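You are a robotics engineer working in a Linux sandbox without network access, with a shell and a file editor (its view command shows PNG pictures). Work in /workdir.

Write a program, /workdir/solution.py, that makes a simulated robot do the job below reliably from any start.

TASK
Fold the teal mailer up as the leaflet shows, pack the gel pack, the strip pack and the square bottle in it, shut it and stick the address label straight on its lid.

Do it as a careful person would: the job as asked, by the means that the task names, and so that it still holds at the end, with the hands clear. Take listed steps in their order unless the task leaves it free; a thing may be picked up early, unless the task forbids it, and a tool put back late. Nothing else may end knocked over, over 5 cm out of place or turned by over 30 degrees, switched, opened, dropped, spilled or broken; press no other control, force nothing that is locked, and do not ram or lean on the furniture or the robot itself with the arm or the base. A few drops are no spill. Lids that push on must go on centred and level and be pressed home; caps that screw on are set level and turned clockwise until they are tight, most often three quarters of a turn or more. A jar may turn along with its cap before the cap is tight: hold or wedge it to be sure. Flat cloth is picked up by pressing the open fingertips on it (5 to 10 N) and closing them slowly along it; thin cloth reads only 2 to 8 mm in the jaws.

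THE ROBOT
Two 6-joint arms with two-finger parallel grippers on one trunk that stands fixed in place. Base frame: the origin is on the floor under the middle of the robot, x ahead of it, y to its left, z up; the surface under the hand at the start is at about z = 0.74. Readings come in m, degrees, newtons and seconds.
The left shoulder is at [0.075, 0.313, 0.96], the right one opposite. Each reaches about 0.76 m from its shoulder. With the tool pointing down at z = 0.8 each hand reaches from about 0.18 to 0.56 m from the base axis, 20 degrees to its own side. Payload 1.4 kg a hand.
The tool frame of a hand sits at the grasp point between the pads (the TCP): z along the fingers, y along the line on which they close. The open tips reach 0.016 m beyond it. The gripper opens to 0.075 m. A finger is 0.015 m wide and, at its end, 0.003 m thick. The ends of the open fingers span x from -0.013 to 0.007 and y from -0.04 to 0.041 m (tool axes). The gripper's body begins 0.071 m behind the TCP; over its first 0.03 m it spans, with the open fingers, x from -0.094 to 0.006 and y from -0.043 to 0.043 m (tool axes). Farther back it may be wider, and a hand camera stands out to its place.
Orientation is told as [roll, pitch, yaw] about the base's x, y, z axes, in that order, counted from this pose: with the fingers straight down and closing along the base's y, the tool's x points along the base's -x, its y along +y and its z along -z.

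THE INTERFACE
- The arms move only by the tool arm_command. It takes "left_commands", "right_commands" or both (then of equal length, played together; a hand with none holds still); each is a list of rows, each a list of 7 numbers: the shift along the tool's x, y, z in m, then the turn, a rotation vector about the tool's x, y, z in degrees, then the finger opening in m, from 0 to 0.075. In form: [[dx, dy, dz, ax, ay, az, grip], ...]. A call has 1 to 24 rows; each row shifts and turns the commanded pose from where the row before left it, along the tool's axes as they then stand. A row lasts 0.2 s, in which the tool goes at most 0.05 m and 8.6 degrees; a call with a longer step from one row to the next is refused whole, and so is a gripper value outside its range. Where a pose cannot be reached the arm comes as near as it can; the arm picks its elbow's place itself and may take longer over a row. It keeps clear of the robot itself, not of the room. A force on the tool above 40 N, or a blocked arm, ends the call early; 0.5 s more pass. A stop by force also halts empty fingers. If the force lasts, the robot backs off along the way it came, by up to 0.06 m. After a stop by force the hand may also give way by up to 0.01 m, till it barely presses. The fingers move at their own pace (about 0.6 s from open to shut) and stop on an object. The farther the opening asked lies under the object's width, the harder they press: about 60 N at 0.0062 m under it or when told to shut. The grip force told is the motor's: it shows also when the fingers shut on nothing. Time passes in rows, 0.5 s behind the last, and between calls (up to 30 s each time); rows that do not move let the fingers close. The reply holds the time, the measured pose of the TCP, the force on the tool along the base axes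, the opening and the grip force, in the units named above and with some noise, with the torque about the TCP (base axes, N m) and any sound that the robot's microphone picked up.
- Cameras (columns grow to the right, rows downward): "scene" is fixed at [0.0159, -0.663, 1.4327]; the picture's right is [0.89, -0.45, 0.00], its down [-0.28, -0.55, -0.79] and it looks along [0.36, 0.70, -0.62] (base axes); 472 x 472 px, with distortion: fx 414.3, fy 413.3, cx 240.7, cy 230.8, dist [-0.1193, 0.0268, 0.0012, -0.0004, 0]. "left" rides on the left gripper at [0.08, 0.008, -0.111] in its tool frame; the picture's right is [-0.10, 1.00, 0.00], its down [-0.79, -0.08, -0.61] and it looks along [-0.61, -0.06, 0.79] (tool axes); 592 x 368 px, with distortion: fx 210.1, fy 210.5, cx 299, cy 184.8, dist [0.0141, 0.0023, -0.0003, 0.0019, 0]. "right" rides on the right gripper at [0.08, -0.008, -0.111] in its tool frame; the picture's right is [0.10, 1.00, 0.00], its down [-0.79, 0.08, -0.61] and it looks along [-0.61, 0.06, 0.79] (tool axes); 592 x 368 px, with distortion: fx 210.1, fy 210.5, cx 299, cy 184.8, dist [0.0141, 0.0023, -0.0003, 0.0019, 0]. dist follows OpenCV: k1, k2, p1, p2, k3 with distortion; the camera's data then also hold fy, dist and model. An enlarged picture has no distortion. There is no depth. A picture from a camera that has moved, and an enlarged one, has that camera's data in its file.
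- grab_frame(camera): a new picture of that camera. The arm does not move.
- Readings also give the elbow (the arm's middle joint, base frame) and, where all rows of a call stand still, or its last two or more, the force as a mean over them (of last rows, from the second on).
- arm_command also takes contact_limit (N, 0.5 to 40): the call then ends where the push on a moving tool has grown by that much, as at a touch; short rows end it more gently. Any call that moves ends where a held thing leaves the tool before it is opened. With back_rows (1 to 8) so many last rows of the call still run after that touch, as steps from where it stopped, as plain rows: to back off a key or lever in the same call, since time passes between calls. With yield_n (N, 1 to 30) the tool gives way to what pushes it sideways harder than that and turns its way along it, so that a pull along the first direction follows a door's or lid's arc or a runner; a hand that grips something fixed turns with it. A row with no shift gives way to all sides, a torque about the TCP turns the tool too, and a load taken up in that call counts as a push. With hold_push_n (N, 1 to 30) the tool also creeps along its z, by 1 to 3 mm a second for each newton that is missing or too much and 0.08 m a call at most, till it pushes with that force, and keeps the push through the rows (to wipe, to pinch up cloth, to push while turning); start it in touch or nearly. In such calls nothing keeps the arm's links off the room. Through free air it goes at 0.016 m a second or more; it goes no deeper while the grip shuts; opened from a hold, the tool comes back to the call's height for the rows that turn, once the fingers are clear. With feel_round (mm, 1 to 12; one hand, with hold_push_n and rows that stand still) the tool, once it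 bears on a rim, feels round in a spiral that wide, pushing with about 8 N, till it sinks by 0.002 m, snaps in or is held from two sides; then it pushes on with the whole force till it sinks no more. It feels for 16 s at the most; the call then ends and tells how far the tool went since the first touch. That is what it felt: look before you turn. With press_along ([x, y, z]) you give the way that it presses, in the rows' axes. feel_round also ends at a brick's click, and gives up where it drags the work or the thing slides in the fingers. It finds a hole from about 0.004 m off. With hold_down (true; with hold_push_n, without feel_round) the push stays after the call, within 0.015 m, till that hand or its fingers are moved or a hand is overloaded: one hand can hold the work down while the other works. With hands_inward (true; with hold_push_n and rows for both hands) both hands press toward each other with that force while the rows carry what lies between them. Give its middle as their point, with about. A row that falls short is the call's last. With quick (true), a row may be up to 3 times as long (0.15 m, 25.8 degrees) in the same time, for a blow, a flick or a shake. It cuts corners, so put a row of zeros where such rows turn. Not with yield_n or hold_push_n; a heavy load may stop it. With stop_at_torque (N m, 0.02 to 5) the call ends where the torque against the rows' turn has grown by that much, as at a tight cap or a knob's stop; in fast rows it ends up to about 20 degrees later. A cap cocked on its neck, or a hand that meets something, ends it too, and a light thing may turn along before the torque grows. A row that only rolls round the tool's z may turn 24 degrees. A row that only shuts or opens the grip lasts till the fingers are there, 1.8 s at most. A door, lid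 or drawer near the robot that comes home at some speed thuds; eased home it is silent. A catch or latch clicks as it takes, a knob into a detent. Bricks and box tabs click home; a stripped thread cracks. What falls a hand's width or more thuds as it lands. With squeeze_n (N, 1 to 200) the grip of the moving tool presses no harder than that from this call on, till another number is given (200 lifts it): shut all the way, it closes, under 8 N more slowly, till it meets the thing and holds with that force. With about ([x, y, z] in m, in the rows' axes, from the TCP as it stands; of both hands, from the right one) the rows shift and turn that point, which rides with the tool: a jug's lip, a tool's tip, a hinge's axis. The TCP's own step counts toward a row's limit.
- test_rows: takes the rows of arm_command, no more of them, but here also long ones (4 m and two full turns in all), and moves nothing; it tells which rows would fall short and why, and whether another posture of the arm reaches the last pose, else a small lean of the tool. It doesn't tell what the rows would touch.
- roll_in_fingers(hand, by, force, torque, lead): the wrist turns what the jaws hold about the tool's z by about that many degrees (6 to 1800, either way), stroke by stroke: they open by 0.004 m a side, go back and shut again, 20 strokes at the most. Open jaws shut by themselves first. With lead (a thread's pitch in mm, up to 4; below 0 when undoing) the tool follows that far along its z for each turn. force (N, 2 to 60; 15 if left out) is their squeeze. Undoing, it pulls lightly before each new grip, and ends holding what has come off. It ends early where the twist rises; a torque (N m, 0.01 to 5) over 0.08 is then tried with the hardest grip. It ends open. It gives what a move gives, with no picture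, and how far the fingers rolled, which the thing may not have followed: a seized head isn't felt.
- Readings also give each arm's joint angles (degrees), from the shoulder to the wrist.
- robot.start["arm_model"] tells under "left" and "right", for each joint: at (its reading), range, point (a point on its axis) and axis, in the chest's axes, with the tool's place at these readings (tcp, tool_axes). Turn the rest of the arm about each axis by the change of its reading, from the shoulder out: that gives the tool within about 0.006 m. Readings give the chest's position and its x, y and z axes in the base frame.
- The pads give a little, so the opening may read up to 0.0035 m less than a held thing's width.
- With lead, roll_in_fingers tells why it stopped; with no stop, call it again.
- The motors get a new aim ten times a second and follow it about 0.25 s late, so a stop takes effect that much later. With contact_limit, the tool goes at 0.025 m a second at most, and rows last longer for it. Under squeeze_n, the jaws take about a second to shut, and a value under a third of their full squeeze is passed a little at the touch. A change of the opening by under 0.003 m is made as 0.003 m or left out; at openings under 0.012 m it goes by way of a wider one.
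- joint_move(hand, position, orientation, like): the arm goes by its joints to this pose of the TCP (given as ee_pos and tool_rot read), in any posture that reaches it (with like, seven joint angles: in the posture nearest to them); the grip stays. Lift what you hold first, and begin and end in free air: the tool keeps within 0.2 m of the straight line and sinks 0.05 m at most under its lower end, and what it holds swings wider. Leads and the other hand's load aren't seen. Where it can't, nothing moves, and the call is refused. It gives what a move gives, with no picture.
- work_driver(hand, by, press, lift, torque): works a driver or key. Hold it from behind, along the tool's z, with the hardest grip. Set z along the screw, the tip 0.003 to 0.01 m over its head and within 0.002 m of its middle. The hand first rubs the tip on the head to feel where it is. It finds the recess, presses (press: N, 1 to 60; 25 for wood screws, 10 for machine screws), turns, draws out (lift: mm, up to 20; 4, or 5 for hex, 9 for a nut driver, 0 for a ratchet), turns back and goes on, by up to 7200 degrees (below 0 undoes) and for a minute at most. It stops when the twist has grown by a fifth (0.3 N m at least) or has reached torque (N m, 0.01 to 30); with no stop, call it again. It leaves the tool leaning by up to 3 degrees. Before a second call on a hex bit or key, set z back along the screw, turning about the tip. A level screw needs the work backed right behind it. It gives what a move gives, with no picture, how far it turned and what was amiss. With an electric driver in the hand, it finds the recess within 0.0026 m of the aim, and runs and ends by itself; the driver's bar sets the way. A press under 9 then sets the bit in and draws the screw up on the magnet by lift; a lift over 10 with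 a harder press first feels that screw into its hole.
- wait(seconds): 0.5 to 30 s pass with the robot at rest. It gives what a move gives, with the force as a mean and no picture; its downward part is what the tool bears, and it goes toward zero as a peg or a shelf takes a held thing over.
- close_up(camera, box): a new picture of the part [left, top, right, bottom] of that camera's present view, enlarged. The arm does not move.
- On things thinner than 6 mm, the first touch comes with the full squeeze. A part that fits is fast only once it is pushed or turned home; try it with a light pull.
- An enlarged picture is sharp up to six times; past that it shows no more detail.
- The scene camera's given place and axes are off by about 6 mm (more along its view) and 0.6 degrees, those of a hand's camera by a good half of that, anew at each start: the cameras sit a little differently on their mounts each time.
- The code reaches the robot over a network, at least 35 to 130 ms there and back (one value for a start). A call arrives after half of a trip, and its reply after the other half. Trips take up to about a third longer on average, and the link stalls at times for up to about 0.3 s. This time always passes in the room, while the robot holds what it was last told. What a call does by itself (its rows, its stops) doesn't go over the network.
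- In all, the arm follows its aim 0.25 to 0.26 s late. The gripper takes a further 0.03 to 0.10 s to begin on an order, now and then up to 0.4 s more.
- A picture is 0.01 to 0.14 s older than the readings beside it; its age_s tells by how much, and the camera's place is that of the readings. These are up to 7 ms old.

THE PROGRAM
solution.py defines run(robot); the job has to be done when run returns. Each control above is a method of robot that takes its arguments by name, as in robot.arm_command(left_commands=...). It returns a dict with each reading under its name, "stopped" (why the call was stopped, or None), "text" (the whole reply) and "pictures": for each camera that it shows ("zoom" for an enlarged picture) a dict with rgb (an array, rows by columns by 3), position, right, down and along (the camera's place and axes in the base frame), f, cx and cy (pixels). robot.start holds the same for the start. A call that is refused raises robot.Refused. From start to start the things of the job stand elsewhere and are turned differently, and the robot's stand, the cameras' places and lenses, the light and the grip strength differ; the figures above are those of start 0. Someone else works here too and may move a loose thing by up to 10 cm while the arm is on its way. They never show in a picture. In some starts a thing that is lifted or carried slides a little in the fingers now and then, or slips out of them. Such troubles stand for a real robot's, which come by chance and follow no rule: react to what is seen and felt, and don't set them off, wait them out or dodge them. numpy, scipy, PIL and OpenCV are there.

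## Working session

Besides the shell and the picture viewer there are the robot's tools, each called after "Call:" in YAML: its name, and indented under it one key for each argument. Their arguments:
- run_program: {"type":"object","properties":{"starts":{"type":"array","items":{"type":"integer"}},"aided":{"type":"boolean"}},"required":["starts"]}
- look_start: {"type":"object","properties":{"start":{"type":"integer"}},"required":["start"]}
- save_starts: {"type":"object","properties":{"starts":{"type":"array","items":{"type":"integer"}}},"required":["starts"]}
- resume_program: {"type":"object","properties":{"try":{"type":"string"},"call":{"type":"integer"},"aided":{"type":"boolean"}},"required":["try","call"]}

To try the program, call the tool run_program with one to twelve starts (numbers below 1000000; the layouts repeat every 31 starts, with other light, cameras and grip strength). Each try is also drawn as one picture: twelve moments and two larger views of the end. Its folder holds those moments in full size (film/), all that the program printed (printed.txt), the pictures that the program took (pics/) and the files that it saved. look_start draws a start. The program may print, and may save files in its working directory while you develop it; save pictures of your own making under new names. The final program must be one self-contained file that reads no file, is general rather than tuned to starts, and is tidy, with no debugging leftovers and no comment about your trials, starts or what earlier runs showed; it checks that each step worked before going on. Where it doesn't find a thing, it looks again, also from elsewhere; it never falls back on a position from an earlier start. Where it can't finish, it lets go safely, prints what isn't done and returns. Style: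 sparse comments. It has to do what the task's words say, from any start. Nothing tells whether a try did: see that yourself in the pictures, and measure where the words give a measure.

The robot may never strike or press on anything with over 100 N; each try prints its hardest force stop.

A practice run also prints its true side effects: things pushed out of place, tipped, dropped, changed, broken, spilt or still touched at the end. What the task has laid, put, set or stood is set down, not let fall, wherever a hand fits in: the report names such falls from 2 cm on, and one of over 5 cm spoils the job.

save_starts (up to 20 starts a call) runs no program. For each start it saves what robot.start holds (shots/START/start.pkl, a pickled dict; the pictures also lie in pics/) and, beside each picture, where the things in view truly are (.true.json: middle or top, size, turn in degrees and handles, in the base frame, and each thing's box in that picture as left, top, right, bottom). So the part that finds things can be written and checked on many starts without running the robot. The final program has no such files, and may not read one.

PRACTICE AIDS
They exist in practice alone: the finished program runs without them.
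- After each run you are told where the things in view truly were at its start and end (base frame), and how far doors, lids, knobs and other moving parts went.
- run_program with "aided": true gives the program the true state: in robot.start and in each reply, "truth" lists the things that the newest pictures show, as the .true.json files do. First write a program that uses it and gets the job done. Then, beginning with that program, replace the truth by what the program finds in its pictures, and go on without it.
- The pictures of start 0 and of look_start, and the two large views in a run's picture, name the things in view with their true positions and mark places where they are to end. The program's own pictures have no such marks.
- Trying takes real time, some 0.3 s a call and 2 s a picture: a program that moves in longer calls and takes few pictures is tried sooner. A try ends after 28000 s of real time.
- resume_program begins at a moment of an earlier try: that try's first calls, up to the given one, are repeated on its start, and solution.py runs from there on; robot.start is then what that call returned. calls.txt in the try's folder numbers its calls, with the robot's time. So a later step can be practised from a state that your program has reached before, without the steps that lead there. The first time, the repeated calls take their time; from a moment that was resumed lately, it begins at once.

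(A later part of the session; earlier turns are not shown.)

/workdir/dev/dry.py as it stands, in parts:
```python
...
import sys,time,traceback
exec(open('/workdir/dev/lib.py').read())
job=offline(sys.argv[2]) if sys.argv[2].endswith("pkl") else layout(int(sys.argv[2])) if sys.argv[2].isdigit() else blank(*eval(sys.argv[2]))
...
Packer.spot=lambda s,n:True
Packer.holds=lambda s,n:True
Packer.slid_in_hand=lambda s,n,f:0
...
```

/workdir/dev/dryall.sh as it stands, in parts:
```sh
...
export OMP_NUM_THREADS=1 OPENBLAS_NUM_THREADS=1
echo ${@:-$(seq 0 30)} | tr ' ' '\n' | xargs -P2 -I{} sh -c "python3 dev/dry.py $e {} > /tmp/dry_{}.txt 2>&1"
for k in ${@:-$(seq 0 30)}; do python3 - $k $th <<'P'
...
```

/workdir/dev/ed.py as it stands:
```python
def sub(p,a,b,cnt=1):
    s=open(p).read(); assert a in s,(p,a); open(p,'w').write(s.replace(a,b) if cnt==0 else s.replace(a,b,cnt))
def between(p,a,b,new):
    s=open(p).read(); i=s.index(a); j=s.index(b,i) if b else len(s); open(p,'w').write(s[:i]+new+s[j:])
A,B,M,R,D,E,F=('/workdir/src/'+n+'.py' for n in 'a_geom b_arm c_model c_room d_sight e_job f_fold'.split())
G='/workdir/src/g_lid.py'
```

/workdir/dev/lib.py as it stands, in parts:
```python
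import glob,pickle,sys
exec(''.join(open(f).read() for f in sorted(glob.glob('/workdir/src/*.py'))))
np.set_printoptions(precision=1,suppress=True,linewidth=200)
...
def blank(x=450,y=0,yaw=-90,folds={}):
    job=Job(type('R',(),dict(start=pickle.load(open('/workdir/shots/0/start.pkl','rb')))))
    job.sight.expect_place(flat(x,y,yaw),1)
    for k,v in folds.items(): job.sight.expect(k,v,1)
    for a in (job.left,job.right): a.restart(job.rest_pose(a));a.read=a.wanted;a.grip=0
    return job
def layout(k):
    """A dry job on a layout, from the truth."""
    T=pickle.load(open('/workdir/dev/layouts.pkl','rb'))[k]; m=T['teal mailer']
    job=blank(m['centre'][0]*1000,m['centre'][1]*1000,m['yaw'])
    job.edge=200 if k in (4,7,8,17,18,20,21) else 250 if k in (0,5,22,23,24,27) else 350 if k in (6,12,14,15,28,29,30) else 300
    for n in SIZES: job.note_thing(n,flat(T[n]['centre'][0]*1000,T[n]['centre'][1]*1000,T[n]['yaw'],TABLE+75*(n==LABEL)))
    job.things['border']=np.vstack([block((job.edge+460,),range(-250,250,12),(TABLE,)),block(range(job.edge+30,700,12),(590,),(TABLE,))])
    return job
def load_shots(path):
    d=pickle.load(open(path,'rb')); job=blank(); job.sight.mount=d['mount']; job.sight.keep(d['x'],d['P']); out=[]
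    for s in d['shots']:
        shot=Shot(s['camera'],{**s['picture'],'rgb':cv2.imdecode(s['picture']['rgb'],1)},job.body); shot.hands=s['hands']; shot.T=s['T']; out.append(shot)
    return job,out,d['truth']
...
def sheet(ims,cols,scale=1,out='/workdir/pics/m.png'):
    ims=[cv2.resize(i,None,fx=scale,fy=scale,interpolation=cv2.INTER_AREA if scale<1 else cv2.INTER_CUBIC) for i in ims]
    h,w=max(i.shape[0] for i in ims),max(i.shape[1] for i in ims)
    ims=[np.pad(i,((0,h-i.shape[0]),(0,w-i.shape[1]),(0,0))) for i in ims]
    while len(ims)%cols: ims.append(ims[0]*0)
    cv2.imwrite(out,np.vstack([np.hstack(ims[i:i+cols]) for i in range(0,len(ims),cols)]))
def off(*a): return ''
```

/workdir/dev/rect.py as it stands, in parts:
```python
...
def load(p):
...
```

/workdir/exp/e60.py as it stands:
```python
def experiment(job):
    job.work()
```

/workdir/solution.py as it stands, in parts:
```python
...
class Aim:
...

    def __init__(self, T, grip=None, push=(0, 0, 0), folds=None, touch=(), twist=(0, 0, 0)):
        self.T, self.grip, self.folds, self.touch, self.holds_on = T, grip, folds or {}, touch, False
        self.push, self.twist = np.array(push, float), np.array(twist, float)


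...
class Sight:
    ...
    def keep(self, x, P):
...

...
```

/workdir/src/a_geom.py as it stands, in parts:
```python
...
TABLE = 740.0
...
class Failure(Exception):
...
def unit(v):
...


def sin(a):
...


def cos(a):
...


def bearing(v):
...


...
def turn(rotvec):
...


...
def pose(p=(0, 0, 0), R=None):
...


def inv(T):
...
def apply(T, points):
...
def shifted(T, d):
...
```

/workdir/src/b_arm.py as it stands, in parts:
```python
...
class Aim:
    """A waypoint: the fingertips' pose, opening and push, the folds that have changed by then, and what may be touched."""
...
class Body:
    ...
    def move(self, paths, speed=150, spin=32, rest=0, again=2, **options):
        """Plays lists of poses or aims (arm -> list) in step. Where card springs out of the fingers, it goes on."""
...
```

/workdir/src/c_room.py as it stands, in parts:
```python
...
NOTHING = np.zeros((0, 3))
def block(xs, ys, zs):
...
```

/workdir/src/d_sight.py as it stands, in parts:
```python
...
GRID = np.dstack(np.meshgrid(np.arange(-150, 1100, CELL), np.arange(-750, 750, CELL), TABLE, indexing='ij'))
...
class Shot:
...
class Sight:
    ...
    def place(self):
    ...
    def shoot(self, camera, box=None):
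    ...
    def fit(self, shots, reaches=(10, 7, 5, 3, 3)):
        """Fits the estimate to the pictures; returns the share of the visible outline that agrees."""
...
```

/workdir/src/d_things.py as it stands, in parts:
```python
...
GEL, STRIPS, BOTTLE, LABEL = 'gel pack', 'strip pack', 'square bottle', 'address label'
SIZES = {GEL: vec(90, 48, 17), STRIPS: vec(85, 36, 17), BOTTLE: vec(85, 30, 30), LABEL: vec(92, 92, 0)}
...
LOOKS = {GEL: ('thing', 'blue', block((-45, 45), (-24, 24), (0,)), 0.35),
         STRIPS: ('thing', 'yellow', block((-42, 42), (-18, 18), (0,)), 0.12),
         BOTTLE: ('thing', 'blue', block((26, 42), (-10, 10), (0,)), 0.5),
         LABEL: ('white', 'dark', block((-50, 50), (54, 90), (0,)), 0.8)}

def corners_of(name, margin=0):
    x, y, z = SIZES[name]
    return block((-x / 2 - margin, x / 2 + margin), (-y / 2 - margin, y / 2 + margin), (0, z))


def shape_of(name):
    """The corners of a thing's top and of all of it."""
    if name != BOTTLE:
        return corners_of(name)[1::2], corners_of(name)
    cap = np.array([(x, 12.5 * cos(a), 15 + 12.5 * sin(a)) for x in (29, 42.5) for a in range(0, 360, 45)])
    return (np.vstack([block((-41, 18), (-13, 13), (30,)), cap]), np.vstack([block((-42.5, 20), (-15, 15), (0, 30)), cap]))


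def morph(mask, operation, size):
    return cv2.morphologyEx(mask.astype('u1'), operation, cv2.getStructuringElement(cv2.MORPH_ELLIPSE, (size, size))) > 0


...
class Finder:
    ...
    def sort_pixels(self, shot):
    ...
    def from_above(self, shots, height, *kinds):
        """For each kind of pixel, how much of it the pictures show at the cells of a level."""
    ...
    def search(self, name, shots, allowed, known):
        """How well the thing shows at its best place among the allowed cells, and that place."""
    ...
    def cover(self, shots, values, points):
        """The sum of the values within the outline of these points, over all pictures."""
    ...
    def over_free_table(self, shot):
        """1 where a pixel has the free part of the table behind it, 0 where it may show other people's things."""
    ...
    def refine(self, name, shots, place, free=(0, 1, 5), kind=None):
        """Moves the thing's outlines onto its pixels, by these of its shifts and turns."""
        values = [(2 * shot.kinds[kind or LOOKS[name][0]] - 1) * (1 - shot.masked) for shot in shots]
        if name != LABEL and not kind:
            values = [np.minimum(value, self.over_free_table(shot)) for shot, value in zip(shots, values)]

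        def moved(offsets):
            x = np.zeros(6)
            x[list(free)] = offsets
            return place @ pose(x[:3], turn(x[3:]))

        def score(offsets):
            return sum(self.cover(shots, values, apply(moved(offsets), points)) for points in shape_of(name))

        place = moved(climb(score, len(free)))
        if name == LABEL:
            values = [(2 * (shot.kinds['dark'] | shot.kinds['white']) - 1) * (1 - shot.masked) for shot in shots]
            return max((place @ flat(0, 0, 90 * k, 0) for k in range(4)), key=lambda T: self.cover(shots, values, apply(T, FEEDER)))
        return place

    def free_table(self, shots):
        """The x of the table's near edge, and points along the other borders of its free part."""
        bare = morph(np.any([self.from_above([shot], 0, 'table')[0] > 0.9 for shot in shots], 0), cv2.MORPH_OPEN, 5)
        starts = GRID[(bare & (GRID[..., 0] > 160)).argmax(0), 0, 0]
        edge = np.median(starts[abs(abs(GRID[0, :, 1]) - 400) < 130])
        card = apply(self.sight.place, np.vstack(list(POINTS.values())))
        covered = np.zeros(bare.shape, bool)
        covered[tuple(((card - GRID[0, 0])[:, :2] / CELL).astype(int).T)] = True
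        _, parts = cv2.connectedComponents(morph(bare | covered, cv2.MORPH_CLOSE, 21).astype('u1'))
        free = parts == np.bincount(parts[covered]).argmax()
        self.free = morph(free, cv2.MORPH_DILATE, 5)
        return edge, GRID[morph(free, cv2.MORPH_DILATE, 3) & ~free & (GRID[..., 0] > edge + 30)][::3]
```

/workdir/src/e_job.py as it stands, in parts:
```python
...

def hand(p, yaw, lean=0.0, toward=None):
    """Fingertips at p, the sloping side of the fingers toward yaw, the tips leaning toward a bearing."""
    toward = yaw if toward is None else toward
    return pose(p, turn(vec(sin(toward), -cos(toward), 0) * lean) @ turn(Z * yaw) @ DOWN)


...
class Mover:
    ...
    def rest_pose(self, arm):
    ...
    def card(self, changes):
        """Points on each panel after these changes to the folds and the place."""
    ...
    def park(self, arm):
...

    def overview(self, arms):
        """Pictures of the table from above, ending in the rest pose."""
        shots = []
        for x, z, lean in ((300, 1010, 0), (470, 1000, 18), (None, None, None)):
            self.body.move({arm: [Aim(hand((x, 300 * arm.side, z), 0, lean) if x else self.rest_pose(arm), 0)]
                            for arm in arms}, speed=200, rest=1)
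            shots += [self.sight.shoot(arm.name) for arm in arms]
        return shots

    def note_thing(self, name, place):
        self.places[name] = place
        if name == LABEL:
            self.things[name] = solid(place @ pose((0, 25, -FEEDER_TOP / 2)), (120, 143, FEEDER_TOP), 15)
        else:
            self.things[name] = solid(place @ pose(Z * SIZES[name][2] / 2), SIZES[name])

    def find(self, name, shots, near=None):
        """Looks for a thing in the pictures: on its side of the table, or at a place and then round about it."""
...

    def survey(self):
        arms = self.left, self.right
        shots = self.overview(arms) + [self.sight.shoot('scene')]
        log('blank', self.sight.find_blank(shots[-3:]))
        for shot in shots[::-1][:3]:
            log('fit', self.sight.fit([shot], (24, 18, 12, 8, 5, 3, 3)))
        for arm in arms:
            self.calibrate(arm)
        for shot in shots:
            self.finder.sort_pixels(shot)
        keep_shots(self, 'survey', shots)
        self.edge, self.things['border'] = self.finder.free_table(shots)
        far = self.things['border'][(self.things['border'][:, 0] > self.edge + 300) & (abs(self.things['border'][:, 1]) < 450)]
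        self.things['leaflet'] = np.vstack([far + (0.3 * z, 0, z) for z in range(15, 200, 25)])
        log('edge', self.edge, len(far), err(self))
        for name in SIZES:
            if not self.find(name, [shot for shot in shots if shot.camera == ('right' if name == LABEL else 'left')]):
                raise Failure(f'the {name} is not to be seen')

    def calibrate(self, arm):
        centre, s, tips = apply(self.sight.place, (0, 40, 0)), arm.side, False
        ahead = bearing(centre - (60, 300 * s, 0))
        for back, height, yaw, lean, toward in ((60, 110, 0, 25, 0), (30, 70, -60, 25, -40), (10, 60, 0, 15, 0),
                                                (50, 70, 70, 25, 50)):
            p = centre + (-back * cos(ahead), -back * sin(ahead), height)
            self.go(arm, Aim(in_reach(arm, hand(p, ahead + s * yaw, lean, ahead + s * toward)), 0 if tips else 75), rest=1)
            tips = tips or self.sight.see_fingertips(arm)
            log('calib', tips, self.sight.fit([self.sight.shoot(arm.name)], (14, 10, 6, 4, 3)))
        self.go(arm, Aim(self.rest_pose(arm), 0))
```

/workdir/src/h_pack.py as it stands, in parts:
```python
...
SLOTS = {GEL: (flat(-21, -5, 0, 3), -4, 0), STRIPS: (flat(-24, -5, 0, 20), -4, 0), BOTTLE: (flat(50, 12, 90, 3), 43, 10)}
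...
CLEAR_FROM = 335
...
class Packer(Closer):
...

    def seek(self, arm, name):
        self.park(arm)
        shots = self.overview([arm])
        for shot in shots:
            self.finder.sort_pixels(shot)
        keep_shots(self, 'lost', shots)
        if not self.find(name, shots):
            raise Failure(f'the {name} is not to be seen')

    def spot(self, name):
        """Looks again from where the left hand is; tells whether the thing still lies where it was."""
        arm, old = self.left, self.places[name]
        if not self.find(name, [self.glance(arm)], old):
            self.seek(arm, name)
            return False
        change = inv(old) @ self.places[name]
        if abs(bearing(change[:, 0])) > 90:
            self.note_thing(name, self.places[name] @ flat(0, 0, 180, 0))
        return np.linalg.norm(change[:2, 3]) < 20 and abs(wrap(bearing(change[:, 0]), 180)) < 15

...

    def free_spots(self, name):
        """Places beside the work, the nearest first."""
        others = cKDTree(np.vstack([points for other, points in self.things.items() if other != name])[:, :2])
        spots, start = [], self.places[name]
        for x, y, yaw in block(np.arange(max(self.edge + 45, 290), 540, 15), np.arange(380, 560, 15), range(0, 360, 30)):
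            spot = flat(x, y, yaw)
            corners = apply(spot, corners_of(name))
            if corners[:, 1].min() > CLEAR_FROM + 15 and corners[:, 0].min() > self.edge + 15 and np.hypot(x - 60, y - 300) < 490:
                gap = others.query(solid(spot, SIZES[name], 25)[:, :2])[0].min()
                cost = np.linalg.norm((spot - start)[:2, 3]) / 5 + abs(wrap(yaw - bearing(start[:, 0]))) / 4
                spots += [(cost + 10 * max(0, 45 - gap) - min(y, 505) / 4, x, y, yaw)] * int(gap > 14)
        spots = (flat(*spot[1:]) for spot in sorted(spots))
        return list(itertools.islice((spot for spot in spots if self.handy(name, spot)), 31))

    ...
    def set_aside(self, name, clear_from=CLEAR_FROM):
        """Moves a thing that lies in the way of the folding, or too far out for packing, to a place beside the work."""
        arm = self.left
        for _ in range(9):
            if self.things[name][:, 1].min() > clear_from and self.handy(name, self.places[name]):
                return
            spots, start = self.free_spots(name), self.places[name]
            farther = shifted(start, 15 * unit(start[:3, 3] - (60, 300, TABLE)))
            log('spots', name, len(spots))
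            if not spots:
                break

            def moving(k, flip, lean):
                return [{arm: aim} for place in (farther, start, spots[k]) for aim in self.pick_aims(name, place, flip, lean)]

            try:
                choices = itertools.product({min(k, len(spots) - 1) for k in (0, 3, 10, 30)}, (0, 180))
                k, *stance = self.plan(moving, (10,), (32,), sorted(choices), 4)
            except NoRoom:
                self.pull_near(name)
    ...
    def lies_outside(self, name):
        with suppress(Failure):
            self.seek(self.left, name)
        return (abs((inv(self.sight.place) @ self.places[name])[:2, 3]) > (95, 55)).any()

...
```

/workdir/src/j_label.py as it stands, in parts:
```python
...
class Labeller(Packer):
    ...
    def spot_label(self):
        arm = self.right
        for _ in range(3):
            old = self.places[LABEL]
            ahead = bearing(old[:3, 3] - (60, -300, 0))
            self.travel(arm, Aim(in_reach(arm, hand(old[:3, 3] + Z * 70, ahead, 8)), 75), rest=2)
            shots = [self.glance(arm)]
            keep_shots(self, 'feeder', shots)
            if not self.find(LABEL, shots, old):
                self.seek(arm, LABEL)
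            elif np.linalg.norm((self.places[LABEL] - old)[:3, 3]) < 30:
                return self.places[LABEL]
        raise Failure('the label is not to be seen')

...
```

View /workdir/pics/m.png

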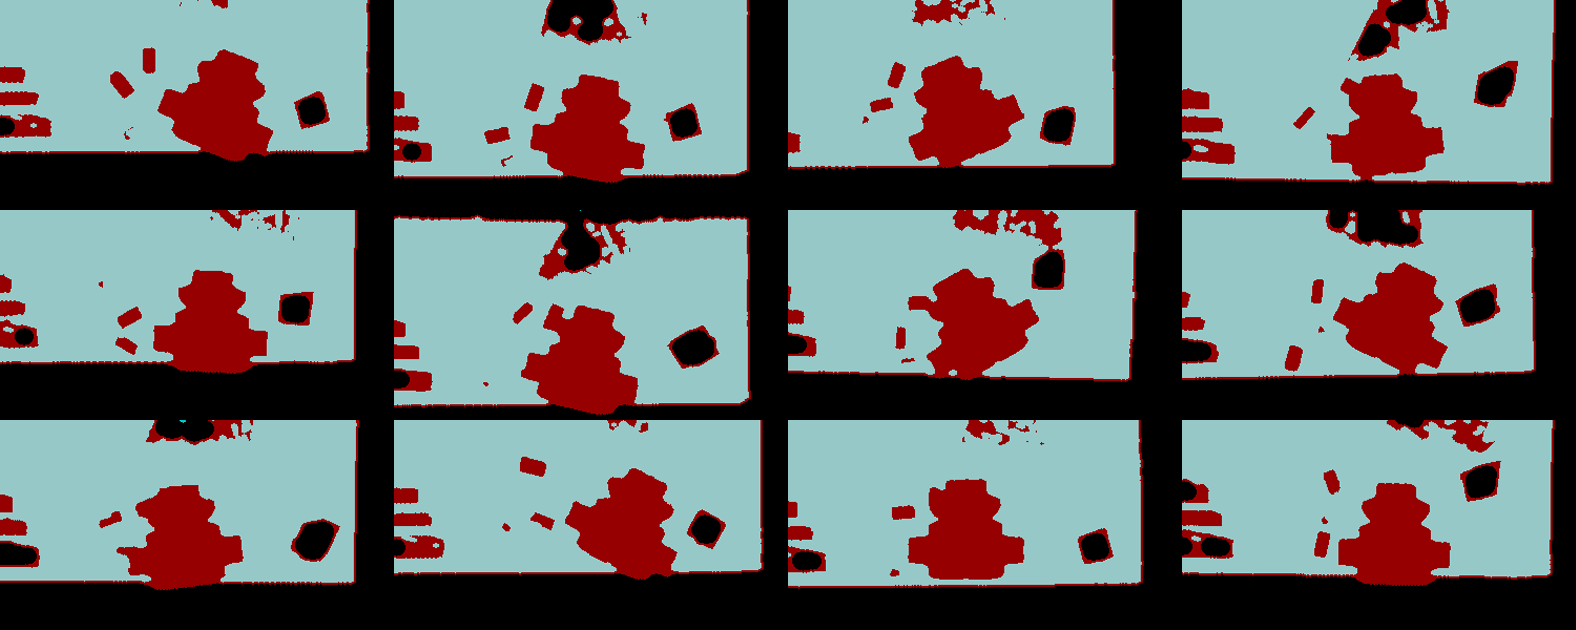

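```bash
cd /workdir; python3 - <<'E'
exec(open('dev/ed.py').read())
T='/workdir/src/d_things.py'; H='/workdir/src/h_pack.py'; J='/workdir/src/j_label.py'
sub(T,'''def corners_of(name''','''CAP = np.array([(x, 12.5 * cos(a), 15 + 12.5 * sin(a)) for x in (29, 42.5) for a in range(0, 360, 45)])


def corners_of(name''')
sub(T,"0.8)}\n\n\nCAP","0.8)}\nCAP")
between(T,"    cap = np.array([(x, 12.5","\n\ndef morph","""    return np.vstack([block((-41, 18), (-13, 13), (30,)), CAP]), np.vstack([block((-42.5, 20), (-15, 15), (0, 30)), CAP])
""")
between(T,"        values = [(2 * shot.kinds[kind or LOOKS[name][0]]","        place = moved(climb",'''        values = [(2 * shot.kinds[kind or LOOKS[name][0]] - 1) * (1 - shot.masked) for shot in shots]
        on_table = name != LABEL and not kind
        if on_table:
            values = [np.minimum(value, self.over_free_table(shot)) for shot, value in zip(shots, values)]
        parts = [(values, points) for points in shape_of(name)]
        if on_table and name == BOTTLE:
            parts.append(([2 * shot.kinds['blue'] * (1 - shot.masked) for shot in shots], CAP))

        def moved(offsets):
            x = np.zeros(6)
            x[list(free)] = offsets
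            return place @ pose(x[:3], turn(x[3:]))

        def score(offsets):
            return sum(self.cover(shots, values, apply(moved(offsets), points)) for values, points in parts)

''')
between(T,"    def free_table(self, shots):","        starts = GRID",'''    def bare_table(self, shots):
        return morph(np.any([self.from_above([shot], 0, 'table')[0] > 0.9 for shot in shots], 0), cv2.MORPH_OPEN, 5)

    def free_table(self, bare):
        """The x of the table's near edge, and points along the other borders of its free part."""
''')
s=open(T).read().rstrip('\n')+'''

    def clutter(self, covered, known):
        """Points round what covers these cells apart from the known points; it no longer counts as free table."""
        apart = cKDTree(known[:, :2]).query(GRID[..., :2], distance_upper_bound=30)[0] > 25
        covered = morph(covered & apart, cv2.MORPH_OPEN, 7)
        self.free &= ~covered
        rim = GRID[covered & ~morph(covered, cv2.MORPH_ERODE, 3)][::2]
        return np.vstack([NOTHING] + [rim + Z * height for height in (0, 20, 40)])


'''
open(T,'w').write(s)

between(E,"    def overview(self, arms):","    def note_thing",'''    def overview(self, arms, aside=0):
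        """Pictures of the table from above, ending in the rest pose."""
        shots = []
        for x, z, lean in ((300, 1010, 0), (470, 1000, 18), (None, None, None)):
            self.body.move({arm: [Aim(hand((x, (300 + aside) * arm.side, z), 0, lean) if x else self.rest_pose(arm), 0)]
                            for arm in arms}, speed=200, rest=1)
            shots += [self.sight.shoot(arm.name) for arm in arms]
        return shots

''')
between(E,"    def survey(self):","    def calibrate",'''    def seek(self, name):
        """Looks for a thing all over its side of the table, from one place after another."""
        arm = self.right if name == LABEL else self.left
        self.park(arm)
        for aside in ASIDES:
            shots = self.overview([arm], aside)
            for shot in shots:
                self.finder.sort_pixels(shot)
            keep_shots(self, 'lost', shots)
            if self.find(name, shots):
                return
        raise Failure(f'the {name} is not to be seen')

    def find_blank(self):
        """Finds the flat mailer; returns the pictures taken for it."""
        for aside in ASIDES:
            shots = self.overview((self.left, self.right), aside) + [self.sight.shoot('scene')]
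            if self.sight.find_blank(shots[-3:] if aside == 0 else shots) > 0.3:
                shares = [self.sight.fit([shot], (24, 18, 12, 8, 5, 3, 3)) for shot in shots[::-1][:3]]
                log('fit', np.array(shares) * 100)
                if max(shares) > 0.4:
                    return shots
        raise Failure('the mailer is not to be seen')

    def survey(self):
        shots = self.find_blank()
        for arm in (self.left, self.right):
            self.calibrate(arm)
        for shot in shots:
            self.finder.sort_pixels(shot)
        keep_shots(self, 'survey', shots)
        self.map_table(shots)

    def map_table(self, shots):
        bare, (x, y, _) = self.finder.bare_table(shots), np.moveaxis(GRID, 2, 0)
        self.edge, border = self.finder.free_table(bare)
        far = border[(border[:, 0] > self.edge + 300) & (abs(border[:, 1]) < 450)]
        self.things.update(border=border, leaflet=np.vstack([far + (0.3 * z, 0, z) for z in range(15, 200, 25)]))
        log('edge', self.edge, len(far))
        for name in SIZES:
            if not self.find(name, [shot for shot in shots if shot.camera == ('right' if name == LABEL else 'left')]):
                self.seek(name)
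        known = np.vstack([*self.card({}).values(), *(self.things[name] for name in SIZES)])
        self.things['clutter'] = self.finder.clutter(~bare & (x > self.edge + 20) & (x < 750) & (y > 300), known)

''')
sub(E,"""            log('calib', tips, self.sight.fit([self.sight.shoot(arm.name)], (14, 10, 6, 4, 3)))
""","""            self.sight.fit([self.sight.shoot(arm.name)], (14, 10, 6, 4, 3))
""")
sub(E,"def hand(p, yaw","ASIDES = 0, 110, -110\n\n\ndef hand(p, yaw")
between(H,"    def seek(self, arm, name):","    def spot(","")
sub(H,"self.seek(arm, name)","self.seek(name)"); sub(H,"self.seek(self.left, name)","self.seek(name)"); sub(J,"self.seek(arm, LABEL)","self.seek(LABEL)")
E
cat > /tmp/t.py <<'E'
exec(open('dev/lib.py').read())
import json,os
def log(*a): pass
def keep_shots(*a): pass
ims=[]; maps={}
for f in sorted(glob.glob('runs/*/shots_*_survey.pkl'))[::-1]:
    k=int(f.split('start')[1].split('/')[0])%31
    if k in maps: continue
    job,shots,truth=load_shots(f)
    for s in shots: job.finder.sort_pixels(s)
    job.seek=lambda n:print('seek',k,n)
    job.map_table(shots); maps[k]=(job.things,job.places,job.edge,job.sight.place)
    bare=job.finder.bare_table(shots)
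    im=np.dstack([bare*200,bare*200,job.finder.free*150]).astype('u1')
    im=np.ascontiguousarray(im[250:75:-1,::-1][:,:220]); cv2.putText(im,str(k),(3,14),0,.5,(0,255,255),1); ims.append(im)
    print(k,job.edge,len(job.things['clutter']),job.things['clutter'][:,1].min(initial=999),[off.round().tolist() for n in SLOTS for off in [job.places[n][:2,3]-np.array(truth[n]['centre'][:2])*1000]])
    if k==28:
        def shot_of(f,width=60):
            j=json.load(open(f+'.json')); j['rgb']=cv2.imread(f+'.png')[...,::-1]
            s=Shot('left',j,job.body); s.hands={'left':(s.given@inv(job.sight.mount['left']),width),'right':s.hands['right']}
            job.finder.sort_pixels(s); return s
        for n in (495,504,514,523,534,453):
            s=shot_of(f'runs/120_start59/pics/{n}_left',60 if n!=453 else 75)
            x,y,_=np.moveaxis(GRID,2,0)
            sc,pl=job.finder.search(BOTTLE,[s],np.hypot(x-445,y-495)<22,{})
            new=job.finder.refine(BOTTLE,[s],pl)
            print('   ',n,round(sc,2),pl[:2,3],bearing(pl[:,0]),'new',new[:2,3],round(bearing(new[:,0])))
pickle.dump(maps,open('dev/maps.pkl','wb'))
sheet(ims,7,1.0)
E
rm -f pics/m.png; time python3 /tmp/t.py
```

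```text
15 362.0 165 650.0 [[8.0, -4.0], [10.0, -0.0], [9.0, -4.0]]
14 342.0 399 558.0 [[-5.0, 3.0], [-15.0, 1.0], [-9.0, 3.0]]
13 308.0 255 606.0 [[1.0, 17.0], [0.0, 13.0], [-2.0, 7.0]]
12 354.0 369 562.0 [[-4.0, 10.0], [-0.0, 10.0], [1.0, 5.0]]
11 318.0 267 598.0 [[15.0, 6.0], [13.0, 1.0], [13.0, 2.0]]
10 310.0 222 610.0 [[-3.0, 11.0], [-6.0, 17.0], [1.0, 13.0]]
9 304.0 153 642.0 [[10.0, -10.0], [9.0, -7.0], [9.0, -7.0]]
8 196.0 249 606.0 [[-11.0, 10.0], [-14.0, 10.0], [-15.0, 7.0]]
6 358.0 285 606.0 [[1.0, 8.0], [-1.0, 6.0], [2.0, 6.0]]
5 248.0 438 550.0 [[-9.0, 1.0], [-6.0, -3.0], [-5.0, -4.0]]
1 302.0 51 706.0 [[-4.0, 8.0], [-6.0, 7.0], [-3.0, 6.0]]
0 266.0 270 606.0 [[6.0, 11.0], [6.0, 7.0], [7.0, 6.0]]
7 198.0 228 610.0 [[-15.0, 11.0], [-12.0, 14.0], [-14.0, 9.0]]
4 214.0 141 650.0 [[4.0, 1.0], [3.0, 4.0], [9.0, 3.0]]
3 306.0 135 654.0 [[-1.0, 7.0], [-6.0, 8.0], [-2.0, 9.0]]
2 298.0 129 654.0 [[-2.0, -3.0], [-1.0, -2.0], [-3.0, -1.0]]
30 350.0 42 710.0 [[-7.0, 18.0], [-11.0, 12.0], [-7.0, 11.0]]
28 358.0 387 558.0 [[3.0, 5.0], [-4.0, 8.0], [2.0, 6.0]]
    495 0.86 [442. 502.] 110.0 new [443.3 502.5] 118
    504 0.86 [442. 506.] 110.0 new [440.5 507.2] 114
    514 0.86 [442. 506.] 110.0 new [442.4 501.9] 116
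    523 0.86 [442. 502.] 110.0 new [437.9 513.3] 114
    534 0.87 [442. 506.] 110.0 new [442. 506.] 118
    453 0.86 [442. 506.] 110.0 new [441.9 503.4] 118
26 306.0 492 502.0 [[-1.0, 4.0], [-5.0, 6.0], [-2.0, 6.0]]
24 254.0 285 590.0 [[6.0, -9.0], [4.0, -4.0], [7.0, -6.0]]
22 258.0 273 606.0 [[-2.0, 13.0], [-2.0, 11.0], [5.0, 13.0]]
21 216.0 297 594.0 [[13.0, -13.0], [15.0, -3.0], [15.0, -9.0]]
19 290.0 360 558.0 [[-19.0, 14.0], [-15.0, 12.0], [-16.0, 4.0]]
17 214.0 315 594.0 [[10.0, -5.0], [11.0, -2.0], [9.0, -5.0]]
25 306.0 513 506.0 [[-1.0, 9.0], [-0.0, 9.0], [-1.0, 4.0]]
20 218.0 399 550.0 [[4.0, 7.0], [2.0, 5.0], [6.0, 2.0]]
29 354.0 114 666.0 [[-8.0, 16.0], [-7.0, 19.0], [-5.0, 14.0]]
27 302.0 132 654.0 [[-4.0, 6.0], [-10.0, 6.0], [-5.0, 5.0]]
18 194.0 258 602.0 [[-11.0, 3.0], [-14.0, 5.0], [-10.0, 3.0]]
16 294.0 135 654.0 [[-13.0, 9.0], [-12.0, 4.0], [-12.0, 4.0]]
23 258.0 126 658.0 [[-2.0, 10.0], [-6.0, 13.0], [-3.0, 9.0]]
real	1m44.440s
user	1m44.337s
sys	0m0.760s
```

View /workdir/pics/m.png

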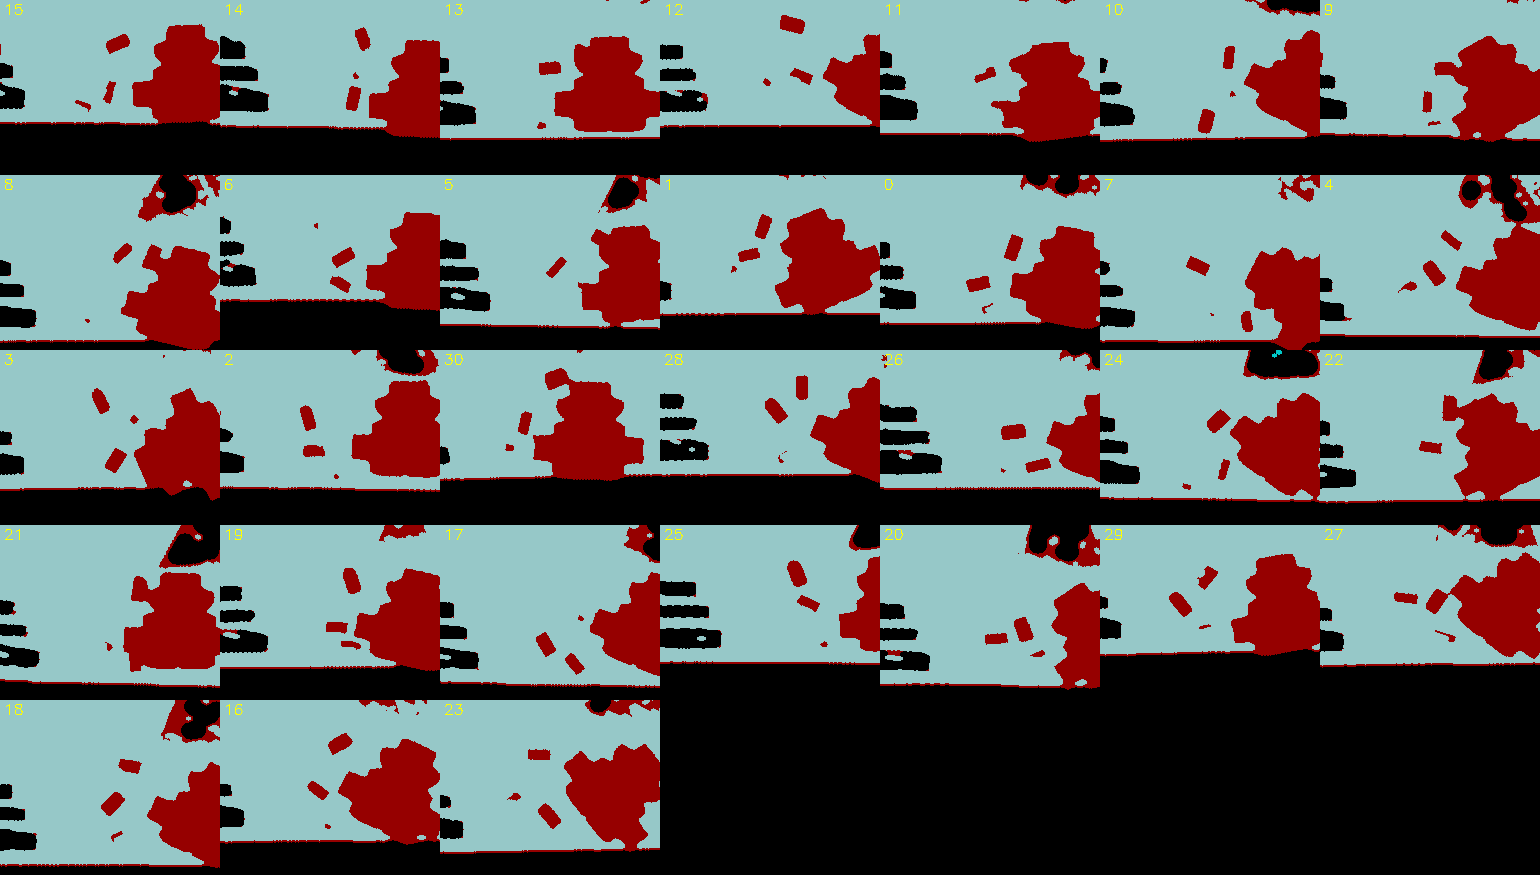

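```bash
cd /workdir; python3 - <<'E'
exec(open('dev/ed.py').read())
between('dev/lib.py',"    T=pickle.load(open('/workdir/dev/layouts.pkl'","def load_shots","""    things,places,edge,place=pickle.load(open('/workdir/dev/maps.pkl','rb'))[k]
    job=blank(*place[:2,3],bearing(place[:,0])); job.things,job.places,job.edge=things,places,edge
    return job
""")
sub('dev/dry.py',"Packer.holds=","Packer.shows_inside=lambda s,n:True\nPacker.holds=")
sub('dev/dry.py',"Packer.holds=lambda s,n:True","Packer.holds=lambda s,n:s.left.grip<8")
E
cat dev/dryall.sh; timeout 575 dev/dryall.sh exp/e60.py 2 2>&1 | tail -70
```

```text
#!/bin/bash
# usage: dryall.sh exp threshold [layouts]
cd /workdir; e=$1; th=$2; shift; shift
export OMP_NUM_THREADS=1 OPENBLAS_NUM_THREADS=1
echo ${@:-$(seq 0 30)} | tr ' ' '\n' | xargs -P2 -I{} sh -c "python3 dev/dry.py $e {} > /tmp/dry_{}.txt 2>&1"
for k in ${@:-$(seq 0 30)}; do python3 - $k $th <<'P'
import sys,re
k,th=sys.argv[1],float(sys.argv[2]); L=open(f'/tmp/dry_{k}.txt').read().split('\n'); out=[]
for l in L:
    m=re.match(r'plan (\w+) \[(.*?)\] \[.*?\] ([\d.]+) ?(.*)',l)
    if m and float(m[3])>th: m[1]=="moving" and float(m[3])>20 or out.append(f"{m[1]}[{' '.join(m[2].replace('.','').split())}] {m[3]} {m[4]}")
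    elif l.startswith('route') and float(l.split()[2])>3*th: out.append(re.sub(' +',' ',l))
    elif re.match(r'\w*(Failure|Error|Stopped)',l): out.append('!! '+l)
print(k,'|'.join(out)[:600], '' if any('!!' in o for o in out) else L[-2][11:])
P
done
0  822 cpu 23.4
1 sweeping[35 -15 189 -0 145] 2.05 2r.casing:address label=-4 742 cpu 29.3
2  800 cpu 23.3
3  789 cpu 24.7
4  813 cpu 44.2
5  808 cpu 31.0
6  805 cpu 24.6
7  807 cpu 42.5
8 prying[-1 -1 -1 67 -22 27] 2.8 0l.trunk=-2 1l.trunk=-5 870 cpu 44.1
9  788 cpu 21.3
10  789 cpu 22.4
11  797 cpu 21.1
12 moving[0 0 19] 14.31 1l.reach[-8. 85. 14. 81. 19. 89.]=-7 2l.reach[-8. 81. 14. 85. 19. 89.]=-12 838 cpu 53.0
13  805 cpu 20.0
14 moving[10 180 42] 5.44 1l.reach[-15.  85.  21.  37.  22.  27.]=1 2l.reach[-15.  85.  14.  45.  22.  27.]=-7 795 cpu 33.7
15  819 cpu 31.7
16  804 cpu 31.0
17  800 cpu 35.3
18  808 cpu 27.4
19  790 cpu 18.3
20  805 cpu 37.3
21  789 cpu 42.3
22  795 cpu 19.1
23  779 cpu 29.2
24  808 cpu 26.2
25  804 cpu 22.8
26 !! Failure: the gel pack cannot be moved aside|!! Stopped: the gel pack cannot be moved aside. Not done: make room, fold the front wall, fold the back wall, fold the side walls, pack, fold the lid in, see that it is shut, stick the label straight. 
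27  794 cpu 22.0
28  811 cpu 23.0
29  852 cpu 47.5
30  794 cpu 59.9
```

```bash
cd /workdir; head -30 /tmp/dry_26.txt | cut -c1-200; for k in $(seq 0 30); do echo $k $(grep "^spots" /tmp/dry_$k.txt | awk '{print $2,$NF}' | tr '\n' ' '); done; cat > /tmp/t.py <<'E'
exec(open('dev/lib.py').read())
job=layout(26); print(job.edge,{n:(p[:2,3],bearing(p[:,0])) for n,p in job.places.items()},job.sight.place[:2,3])
c=job.things['clutter']
for x in range(340,700,20): print(x,c[abs(c[:,0]-x)<10][:,1].min(initial=999),end='; ')
E
python3 /tmp/t.py
```

```text
spots square bottle 31
plan moving [  0. 180.  10.] [ 40.  60. 138.  50.  24.  50.] 0.0 
spots strip pack 31
plan moving [ 0.  0. 10.] [  8.  49. 151.  50.  29.  50.] 0.0 
spots gel pack 0
Traceback (most recent call last):
  File "<string>", line 2721, in work
  File "<string>", line 2222, in make_room
  File "<string>", line 2218, in set_aside
Failure: the gel pack cannot be moved aside

Stopped: the gel pack cannot be moved aside. Not done: make room, fold the front wall, fold the back wall, fold the side walls, pack, fold the lid in, see that it is shut, stick the label straight.
robot time 48 cpu 1.3
0 square 31 strip 31 gel 31
1 gel 31
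2 square 31 strip 31 gel 31
3 gel 31 square 31 strip 31
4 gel 31 strip 31
5 square 31 strip 31 gel 31 gel 31
6 strip 31 gel 31 square 31
7 square 31 strip 31 gel 31
8 square 31 strip 31 gel 31
9 square 31 strip 31 gel 31
10 gel 31 square 31 strip 31
11 square 31 strip 31 gel 31
12 square 31 strip 31 gel 31 gel 31 gel 31 gel 31 gel 31
13 square 31 strip 31 gel 31
14 gel 31 square 31 strip 31 strip 31
15 strip 31 gel 31 gel 31
16 square 31 strip 31 gel 31 gel 31
17 strip 31 gel 31 square 31
18 square 31 gel 31 strip 31 strip 31
19 square 31 strip 31 gel 31
20 strip 31 square 31 gel 31
21 strip 31 square 31 gel 31
22 strip 31 gel 31 square 31
23 gel 31 strip 31 strip 31
24 square 31 strip 31 gel 31
25 square 31 strip 31 gel 30
26 square 31 strip 31 gel 0
27 square 31 gel 31
28 square 31 gel 31 strip 6
29 square 31 gel 31 strip 20
30 strip 31 gel 31 gel 31 gel 31
306.0 {'gel pack': (array([518.6, 219.4]), 96.0), 'strip pack': (array([384. , 121.7]), -75.00000000000001), 'square bottle': (array([390., 230.]), 129.00000000000003), 'address label': (array([ 441.5, -523.6]), -100.00000000000001)} [ 443.1 -136.9]
340 999.0; 360 510.0; 380 506.0; 400 502.0; 420 502.0; 440 538.0; 460 999.0; 480 562.0; 500 558.0; 520 554.0; 540 722.0; 560 618.0; 580 606.0; 600 602.0; 620 610.0; 640 746.0; 660 999.0; 680 999.0; 
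```

```bash
cd /workdir; python3 - <<'E'
exec(open('dev/ed.py').read())
H='/workdir/src/h_pack.py'
sub(H,'''    def free_spots(self, name):
        """Places beside the work, the nearest first."""''','''    def free_spots(self, name, clear_from):
        """Places beside the work, the nearest first."""''')
sub(H,"np.arange(380, 560, 15), range(0, 360, 30)):","np.arange(clear_from + 35, 560, 15), range(0, 360, 30)):")
sub(H,"corners[:, 1].min() > CLEAR_FROM + 15","corners[:, 1].min() > clear_from + 15")
sub(H,'''            spots, start = self.free_spots(name), self.places[name]
            farther = shifted(start, 15 * unit(start[:3, 3] - (60, 300, TABLE)))
            log('spots', name, len(spots))
            if not spots:
                break
''','''            for limit in range(CLEAR_FROM, 250, -25):
                spots = self.free_spots(name, limit)
                if spots:
                    break
            else:
                break
            clear_from, start = min(clear_from, limit), self.places[name]
            farther = shifted(start, 15 * unit(start[:3, 3] - (60, 300, TABLE)))
            log('spots', name, limit, len(spots))
''')
E
timeout 575 dev/dryall.sh exp/e60.py 0.7 25 26 28 29 12 14; grep -A1 "^spots" /tmp/dry_26.txt /tmp/dry_28.txt | cut -c1-150; cat > /tmp/t.py <<'E'
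exec(open('dev/lib.py').read())
E
```

```text
25 tucking[392 11 -105] 0.74 3l.casing:wL=2 800 cpu 22.6
26 tucking[392 11 -105] 0.74 3l.casing:wL=2 784 cpu 19.7
28 tucking[435 10 -101] 0.74 3l.casing:wL=2|filling[438 -18 -56] 1.39 |taking[-11 -30] 0.76 |route left 4.7 [ 0. 107. 254. 50. 14. 50.] 15 11l.reach[ -1. 59. 50. 86. -45. 56.]=2 12l.reach[ 1. 61. 48. 88. -46. 67.]=0 13l.reach[ 1. 62. 50. 85. -46. 67.]=3 809 cpu 23.9
29 tucking[432 9 -102] 0.74 3l.casing:wL=2|filling[434 -21 -56] 1.34 |taking[-11 -30] 0.74 |route left 4.18 [ 1. 102. 250. 50. 14. 50.] 15 11l.reach[ -1. 58. 52. 85. -47. 55.]=3 12l.reach[ 1. 61. 50. 87. -48. 66.]=1 13l.reach[ 1. 62. 52. 85. -48. 66.]=3 850 cpu 50.0
12 pulling[-1 66 55 18] 1.74 2l.finger:gel pack=-1|moving[0 0 19] 14.31 1l.reach[-8. 85. 14. 81. 19. 89.]=-7 2l.reach[-8. 81. 14. 85. 19. 89.]=-12|pinning[0 38 -1 -1 23 82] 0.78 0r.casing:front=6 1r.casing:front=6|tucking[432 9 -102] 0.74 3l.casing:wL=2|filling[434 -21 -56] 1.34 |taking[-11 -30] 0.74 |route left 4.18 [ 1. 102. 250. 50. 14. 50.] 15 11l.reach[ -1. 58. 52. 85. -47. 55.]=3 12l.reach[ 1. 61. 50. 87. -48. 66.]=1 13l.reach[ 1. 62. 52. 85. -48. 66.]=3 839 cpu 57.6
14 moving[30 180 42] 5.44 1l.reach[-15.  85.  21.  37.  22.  27.]=1 2l.reach[-15.  85.  14.  45.  22.  27.]=-7|pinning[0 26 -1 -1 23 77] 0.89 0r.casing:front=5 1r.casing:front=5|tucking[423 9 -103] 0.74 3l.casing:wL=2|filling[422 -34 -58] 1.16 |route left 2.32 [ 3. 93. 262. 50. 14. 50.] 11 6l.reach[ -5. 60. 46. 85. -45. 14.]=3 7l.reach[ -3. 61. 47. 85. -46. 26.]=3 8l.reach[ -1. 62. 50. 85. -48. 38.]=3 794 cpu 35.8
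/tmp/dry_26.txt:spots square bottle 335 31
/tmp/dry_26.txt-plan moving [  0. 180.  10.] [ 38.  60. 138.  50.  24.  50.] 0.0 
/tmp/dry_26.txt:spots strip pack 335 31
/tmp/dry_26.txt-plan moving [ 0.  0. 10.] [  9.  49. 151.  50.  32.  50.] 0.0 
/tmp/dry_26.txt:spots gel pack 310 6
/tmp/dry_26.txt-plan moving [  0. 180.  10.] [ 24.  49. 227.  50.   5.  50.] 0.0 
--
/tmp/dry_28.txt:spots square bottle 335 31
/tmp/dry_28.txt-plan moving [  0. 180.  10.] [ 34.  60. 178.  50.  50.  50.] 0.0 
/tmp/dry_28.txt:spots gel pack 335 31
/tmp/dry_28.txt-plan moving [  0. 180.  20.] [  6.  46. 282.  50.  18.  50.] 0.0 
/tmp/dry_28.txt:spots strip pack 335 16
/tmp/dry_28.txt-plan moving [  3. 180.  41.] [ 9. 27. 38. 50.  6. 50.] 0.0 
```

```bash
cd /workdir; cat > dev/final.py <<'E'
"""final.py [out]: the sources without development calls"""
import ast,glob,re,sys,builtins,symtable
src='\n\n'.join(open(f).read().strip('\n')+'\n' for f in sorted(glob.glob('/workdir/src/*.py')))
DEV={'log','snap','save','keep_shots','tab'}
def dev(n):
    if isinstance(n,ast.Expr): return isinstance(n.value,ast.Call) and getattr(n.value.func,'id','') in DEV
    return isinstance(n,ast.If) and not n.orelse and all(map(dev,n.body))
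tree=ast.parse(src); drop=set(); keep=set()
def walk(n):
    for c in ast.iter_child_nodes(n):
        if isinstance(c,ast.stmt) and dev(c): drop.update(range(c.lineno,c.end_lineno+1))
        else:
            if isinstance(c,ast.stmt): keep.add(c.lineno)
            walk(c)
walk(tree); assert not drop&keep,[src.split('\n')[i-1] for i in drop&keep]
out='\n'.join(l for i,l in enumerate(src.split('\n'),1) if i not in drop)
out=re.sub(r'\n{4,}','\n\n\n',out).strip('\n')+'\n'
tree=ast.parse(out)
top=symtable.symtable(out,'s','exec'); defined={s.get_name() for s in top.get_symbols() if s.is_assigned() or s.is_imported()}|set(dir(builtins))
def check(t):
    for s in t.get_symbols():
        if s.is_global() and s.is_referenced() and s.get_name() not in defined: print('UNDEFINED',s.get_name(),t.get_name())
    for c in t.get_children(): check(c)
check(top)
for f in ast.walk(tree):
    if isinstance(f,ast.FunctionDef):
        st={n.id for n in ast.walk(f) if isinstance(n,ast.Name) and isinstance(n.ctx,ast.Store)}|{a.arg for a in f.args.args}
        ld={n.id for n in ast.walk(f) if isinstance(n,ast.Name) and isinstance(n.ctx,ast.Load)}
        if st-ld-{'_','self'}: print('unused in',f.name,st-ld-{'_','self'})
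names=[n.id for n in ast.walk(tree) if isinstance(n,ast.Name) and isinstance(n.ctx,ast.Load)]+[n.attr for n in ast.walk(tree) if isinstance(n,ast.Attribute) and isinstance(n.ctx,ast.Load)]
for n in ast.walk(tree):
    nm=n.name if isinstance(n,(ast.FunctionDef,ast.ClassDef)) else n.attr if isinstance(n,ast.Attribute) and isinstance(n.ctx,ast.Store) else n.id if isinstance(n,ast.Name) and n.id.isupper() else None
    if nm and nm not in names and nm not in ('run','__init__'): print('never used',nm)
L=out.split('\n'); print(len(L),'lines; longest',max(map(len,L)),'; over 130:',sum(len(l)>130 for l in L))
open(sys.argv[1] if len(sys.argv)>1 else '/workdir/solution.py','w').write(out)
E
python3 dev/final.py /tmp/final.py; awk 'length>130{print FILENAME":"NR": "length}' /tmp/final.py | head -30; grep -n "#" /tmp/final.py | grep -v -- "-----" | cut -c1-170
```

```text
2660 lines; longest 142 ; over 130: 7
/tmp/final.py:759: 131
/tmp/final.py:877: 142
/tmp/final.py:953: 132
/tmp/final.py:1457: 131
/tmp/final.py:1467: 131
/tmp/final.py:1903: 133
/tmp/final.py:2107: 133
320:# Its frame: origin under the middle of the floor, x to the right, y toward the lid.
821:# What fills a thing's outline, and a colour that covers at least this share of a part of it.
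1020:    # The room wanted: to joint limits, the table, the trunk, things from casing and fingers, and the other arm.
1270:    # The inner fingertip's x and z, the hand's roll and opening, and the folds of the outer wall and the rest.
1779:            # The lid is not always in view; the hand that holds it tells its place too.
1852:    # The fold, the fingertip's distance from the crease, the hand's tilt and its opening.
1969:            # The fingers follow the corner, should it slide out between them.
2001:# Where each lies in the mailer, how the hand leans as it sets it down, and how far before that place it comes down.
2003:# A kind of pixel, and the least share of its top that a packed thing shows it on; the front wall hides much of the bottle.
2263:# Its frame: y runs from the edge that stands off the feeder to the top of the text.
2356:    # Over the lid: the left fingertips' x, y and height, and the hand's yaw and lean.
2520:            # The pinch can hold a fold in the label. It springs out as the fingers ease, while the glue keeps it on them.
2531:            # Lying flat, the label will be turned as its frame is twisted about the upright.
```

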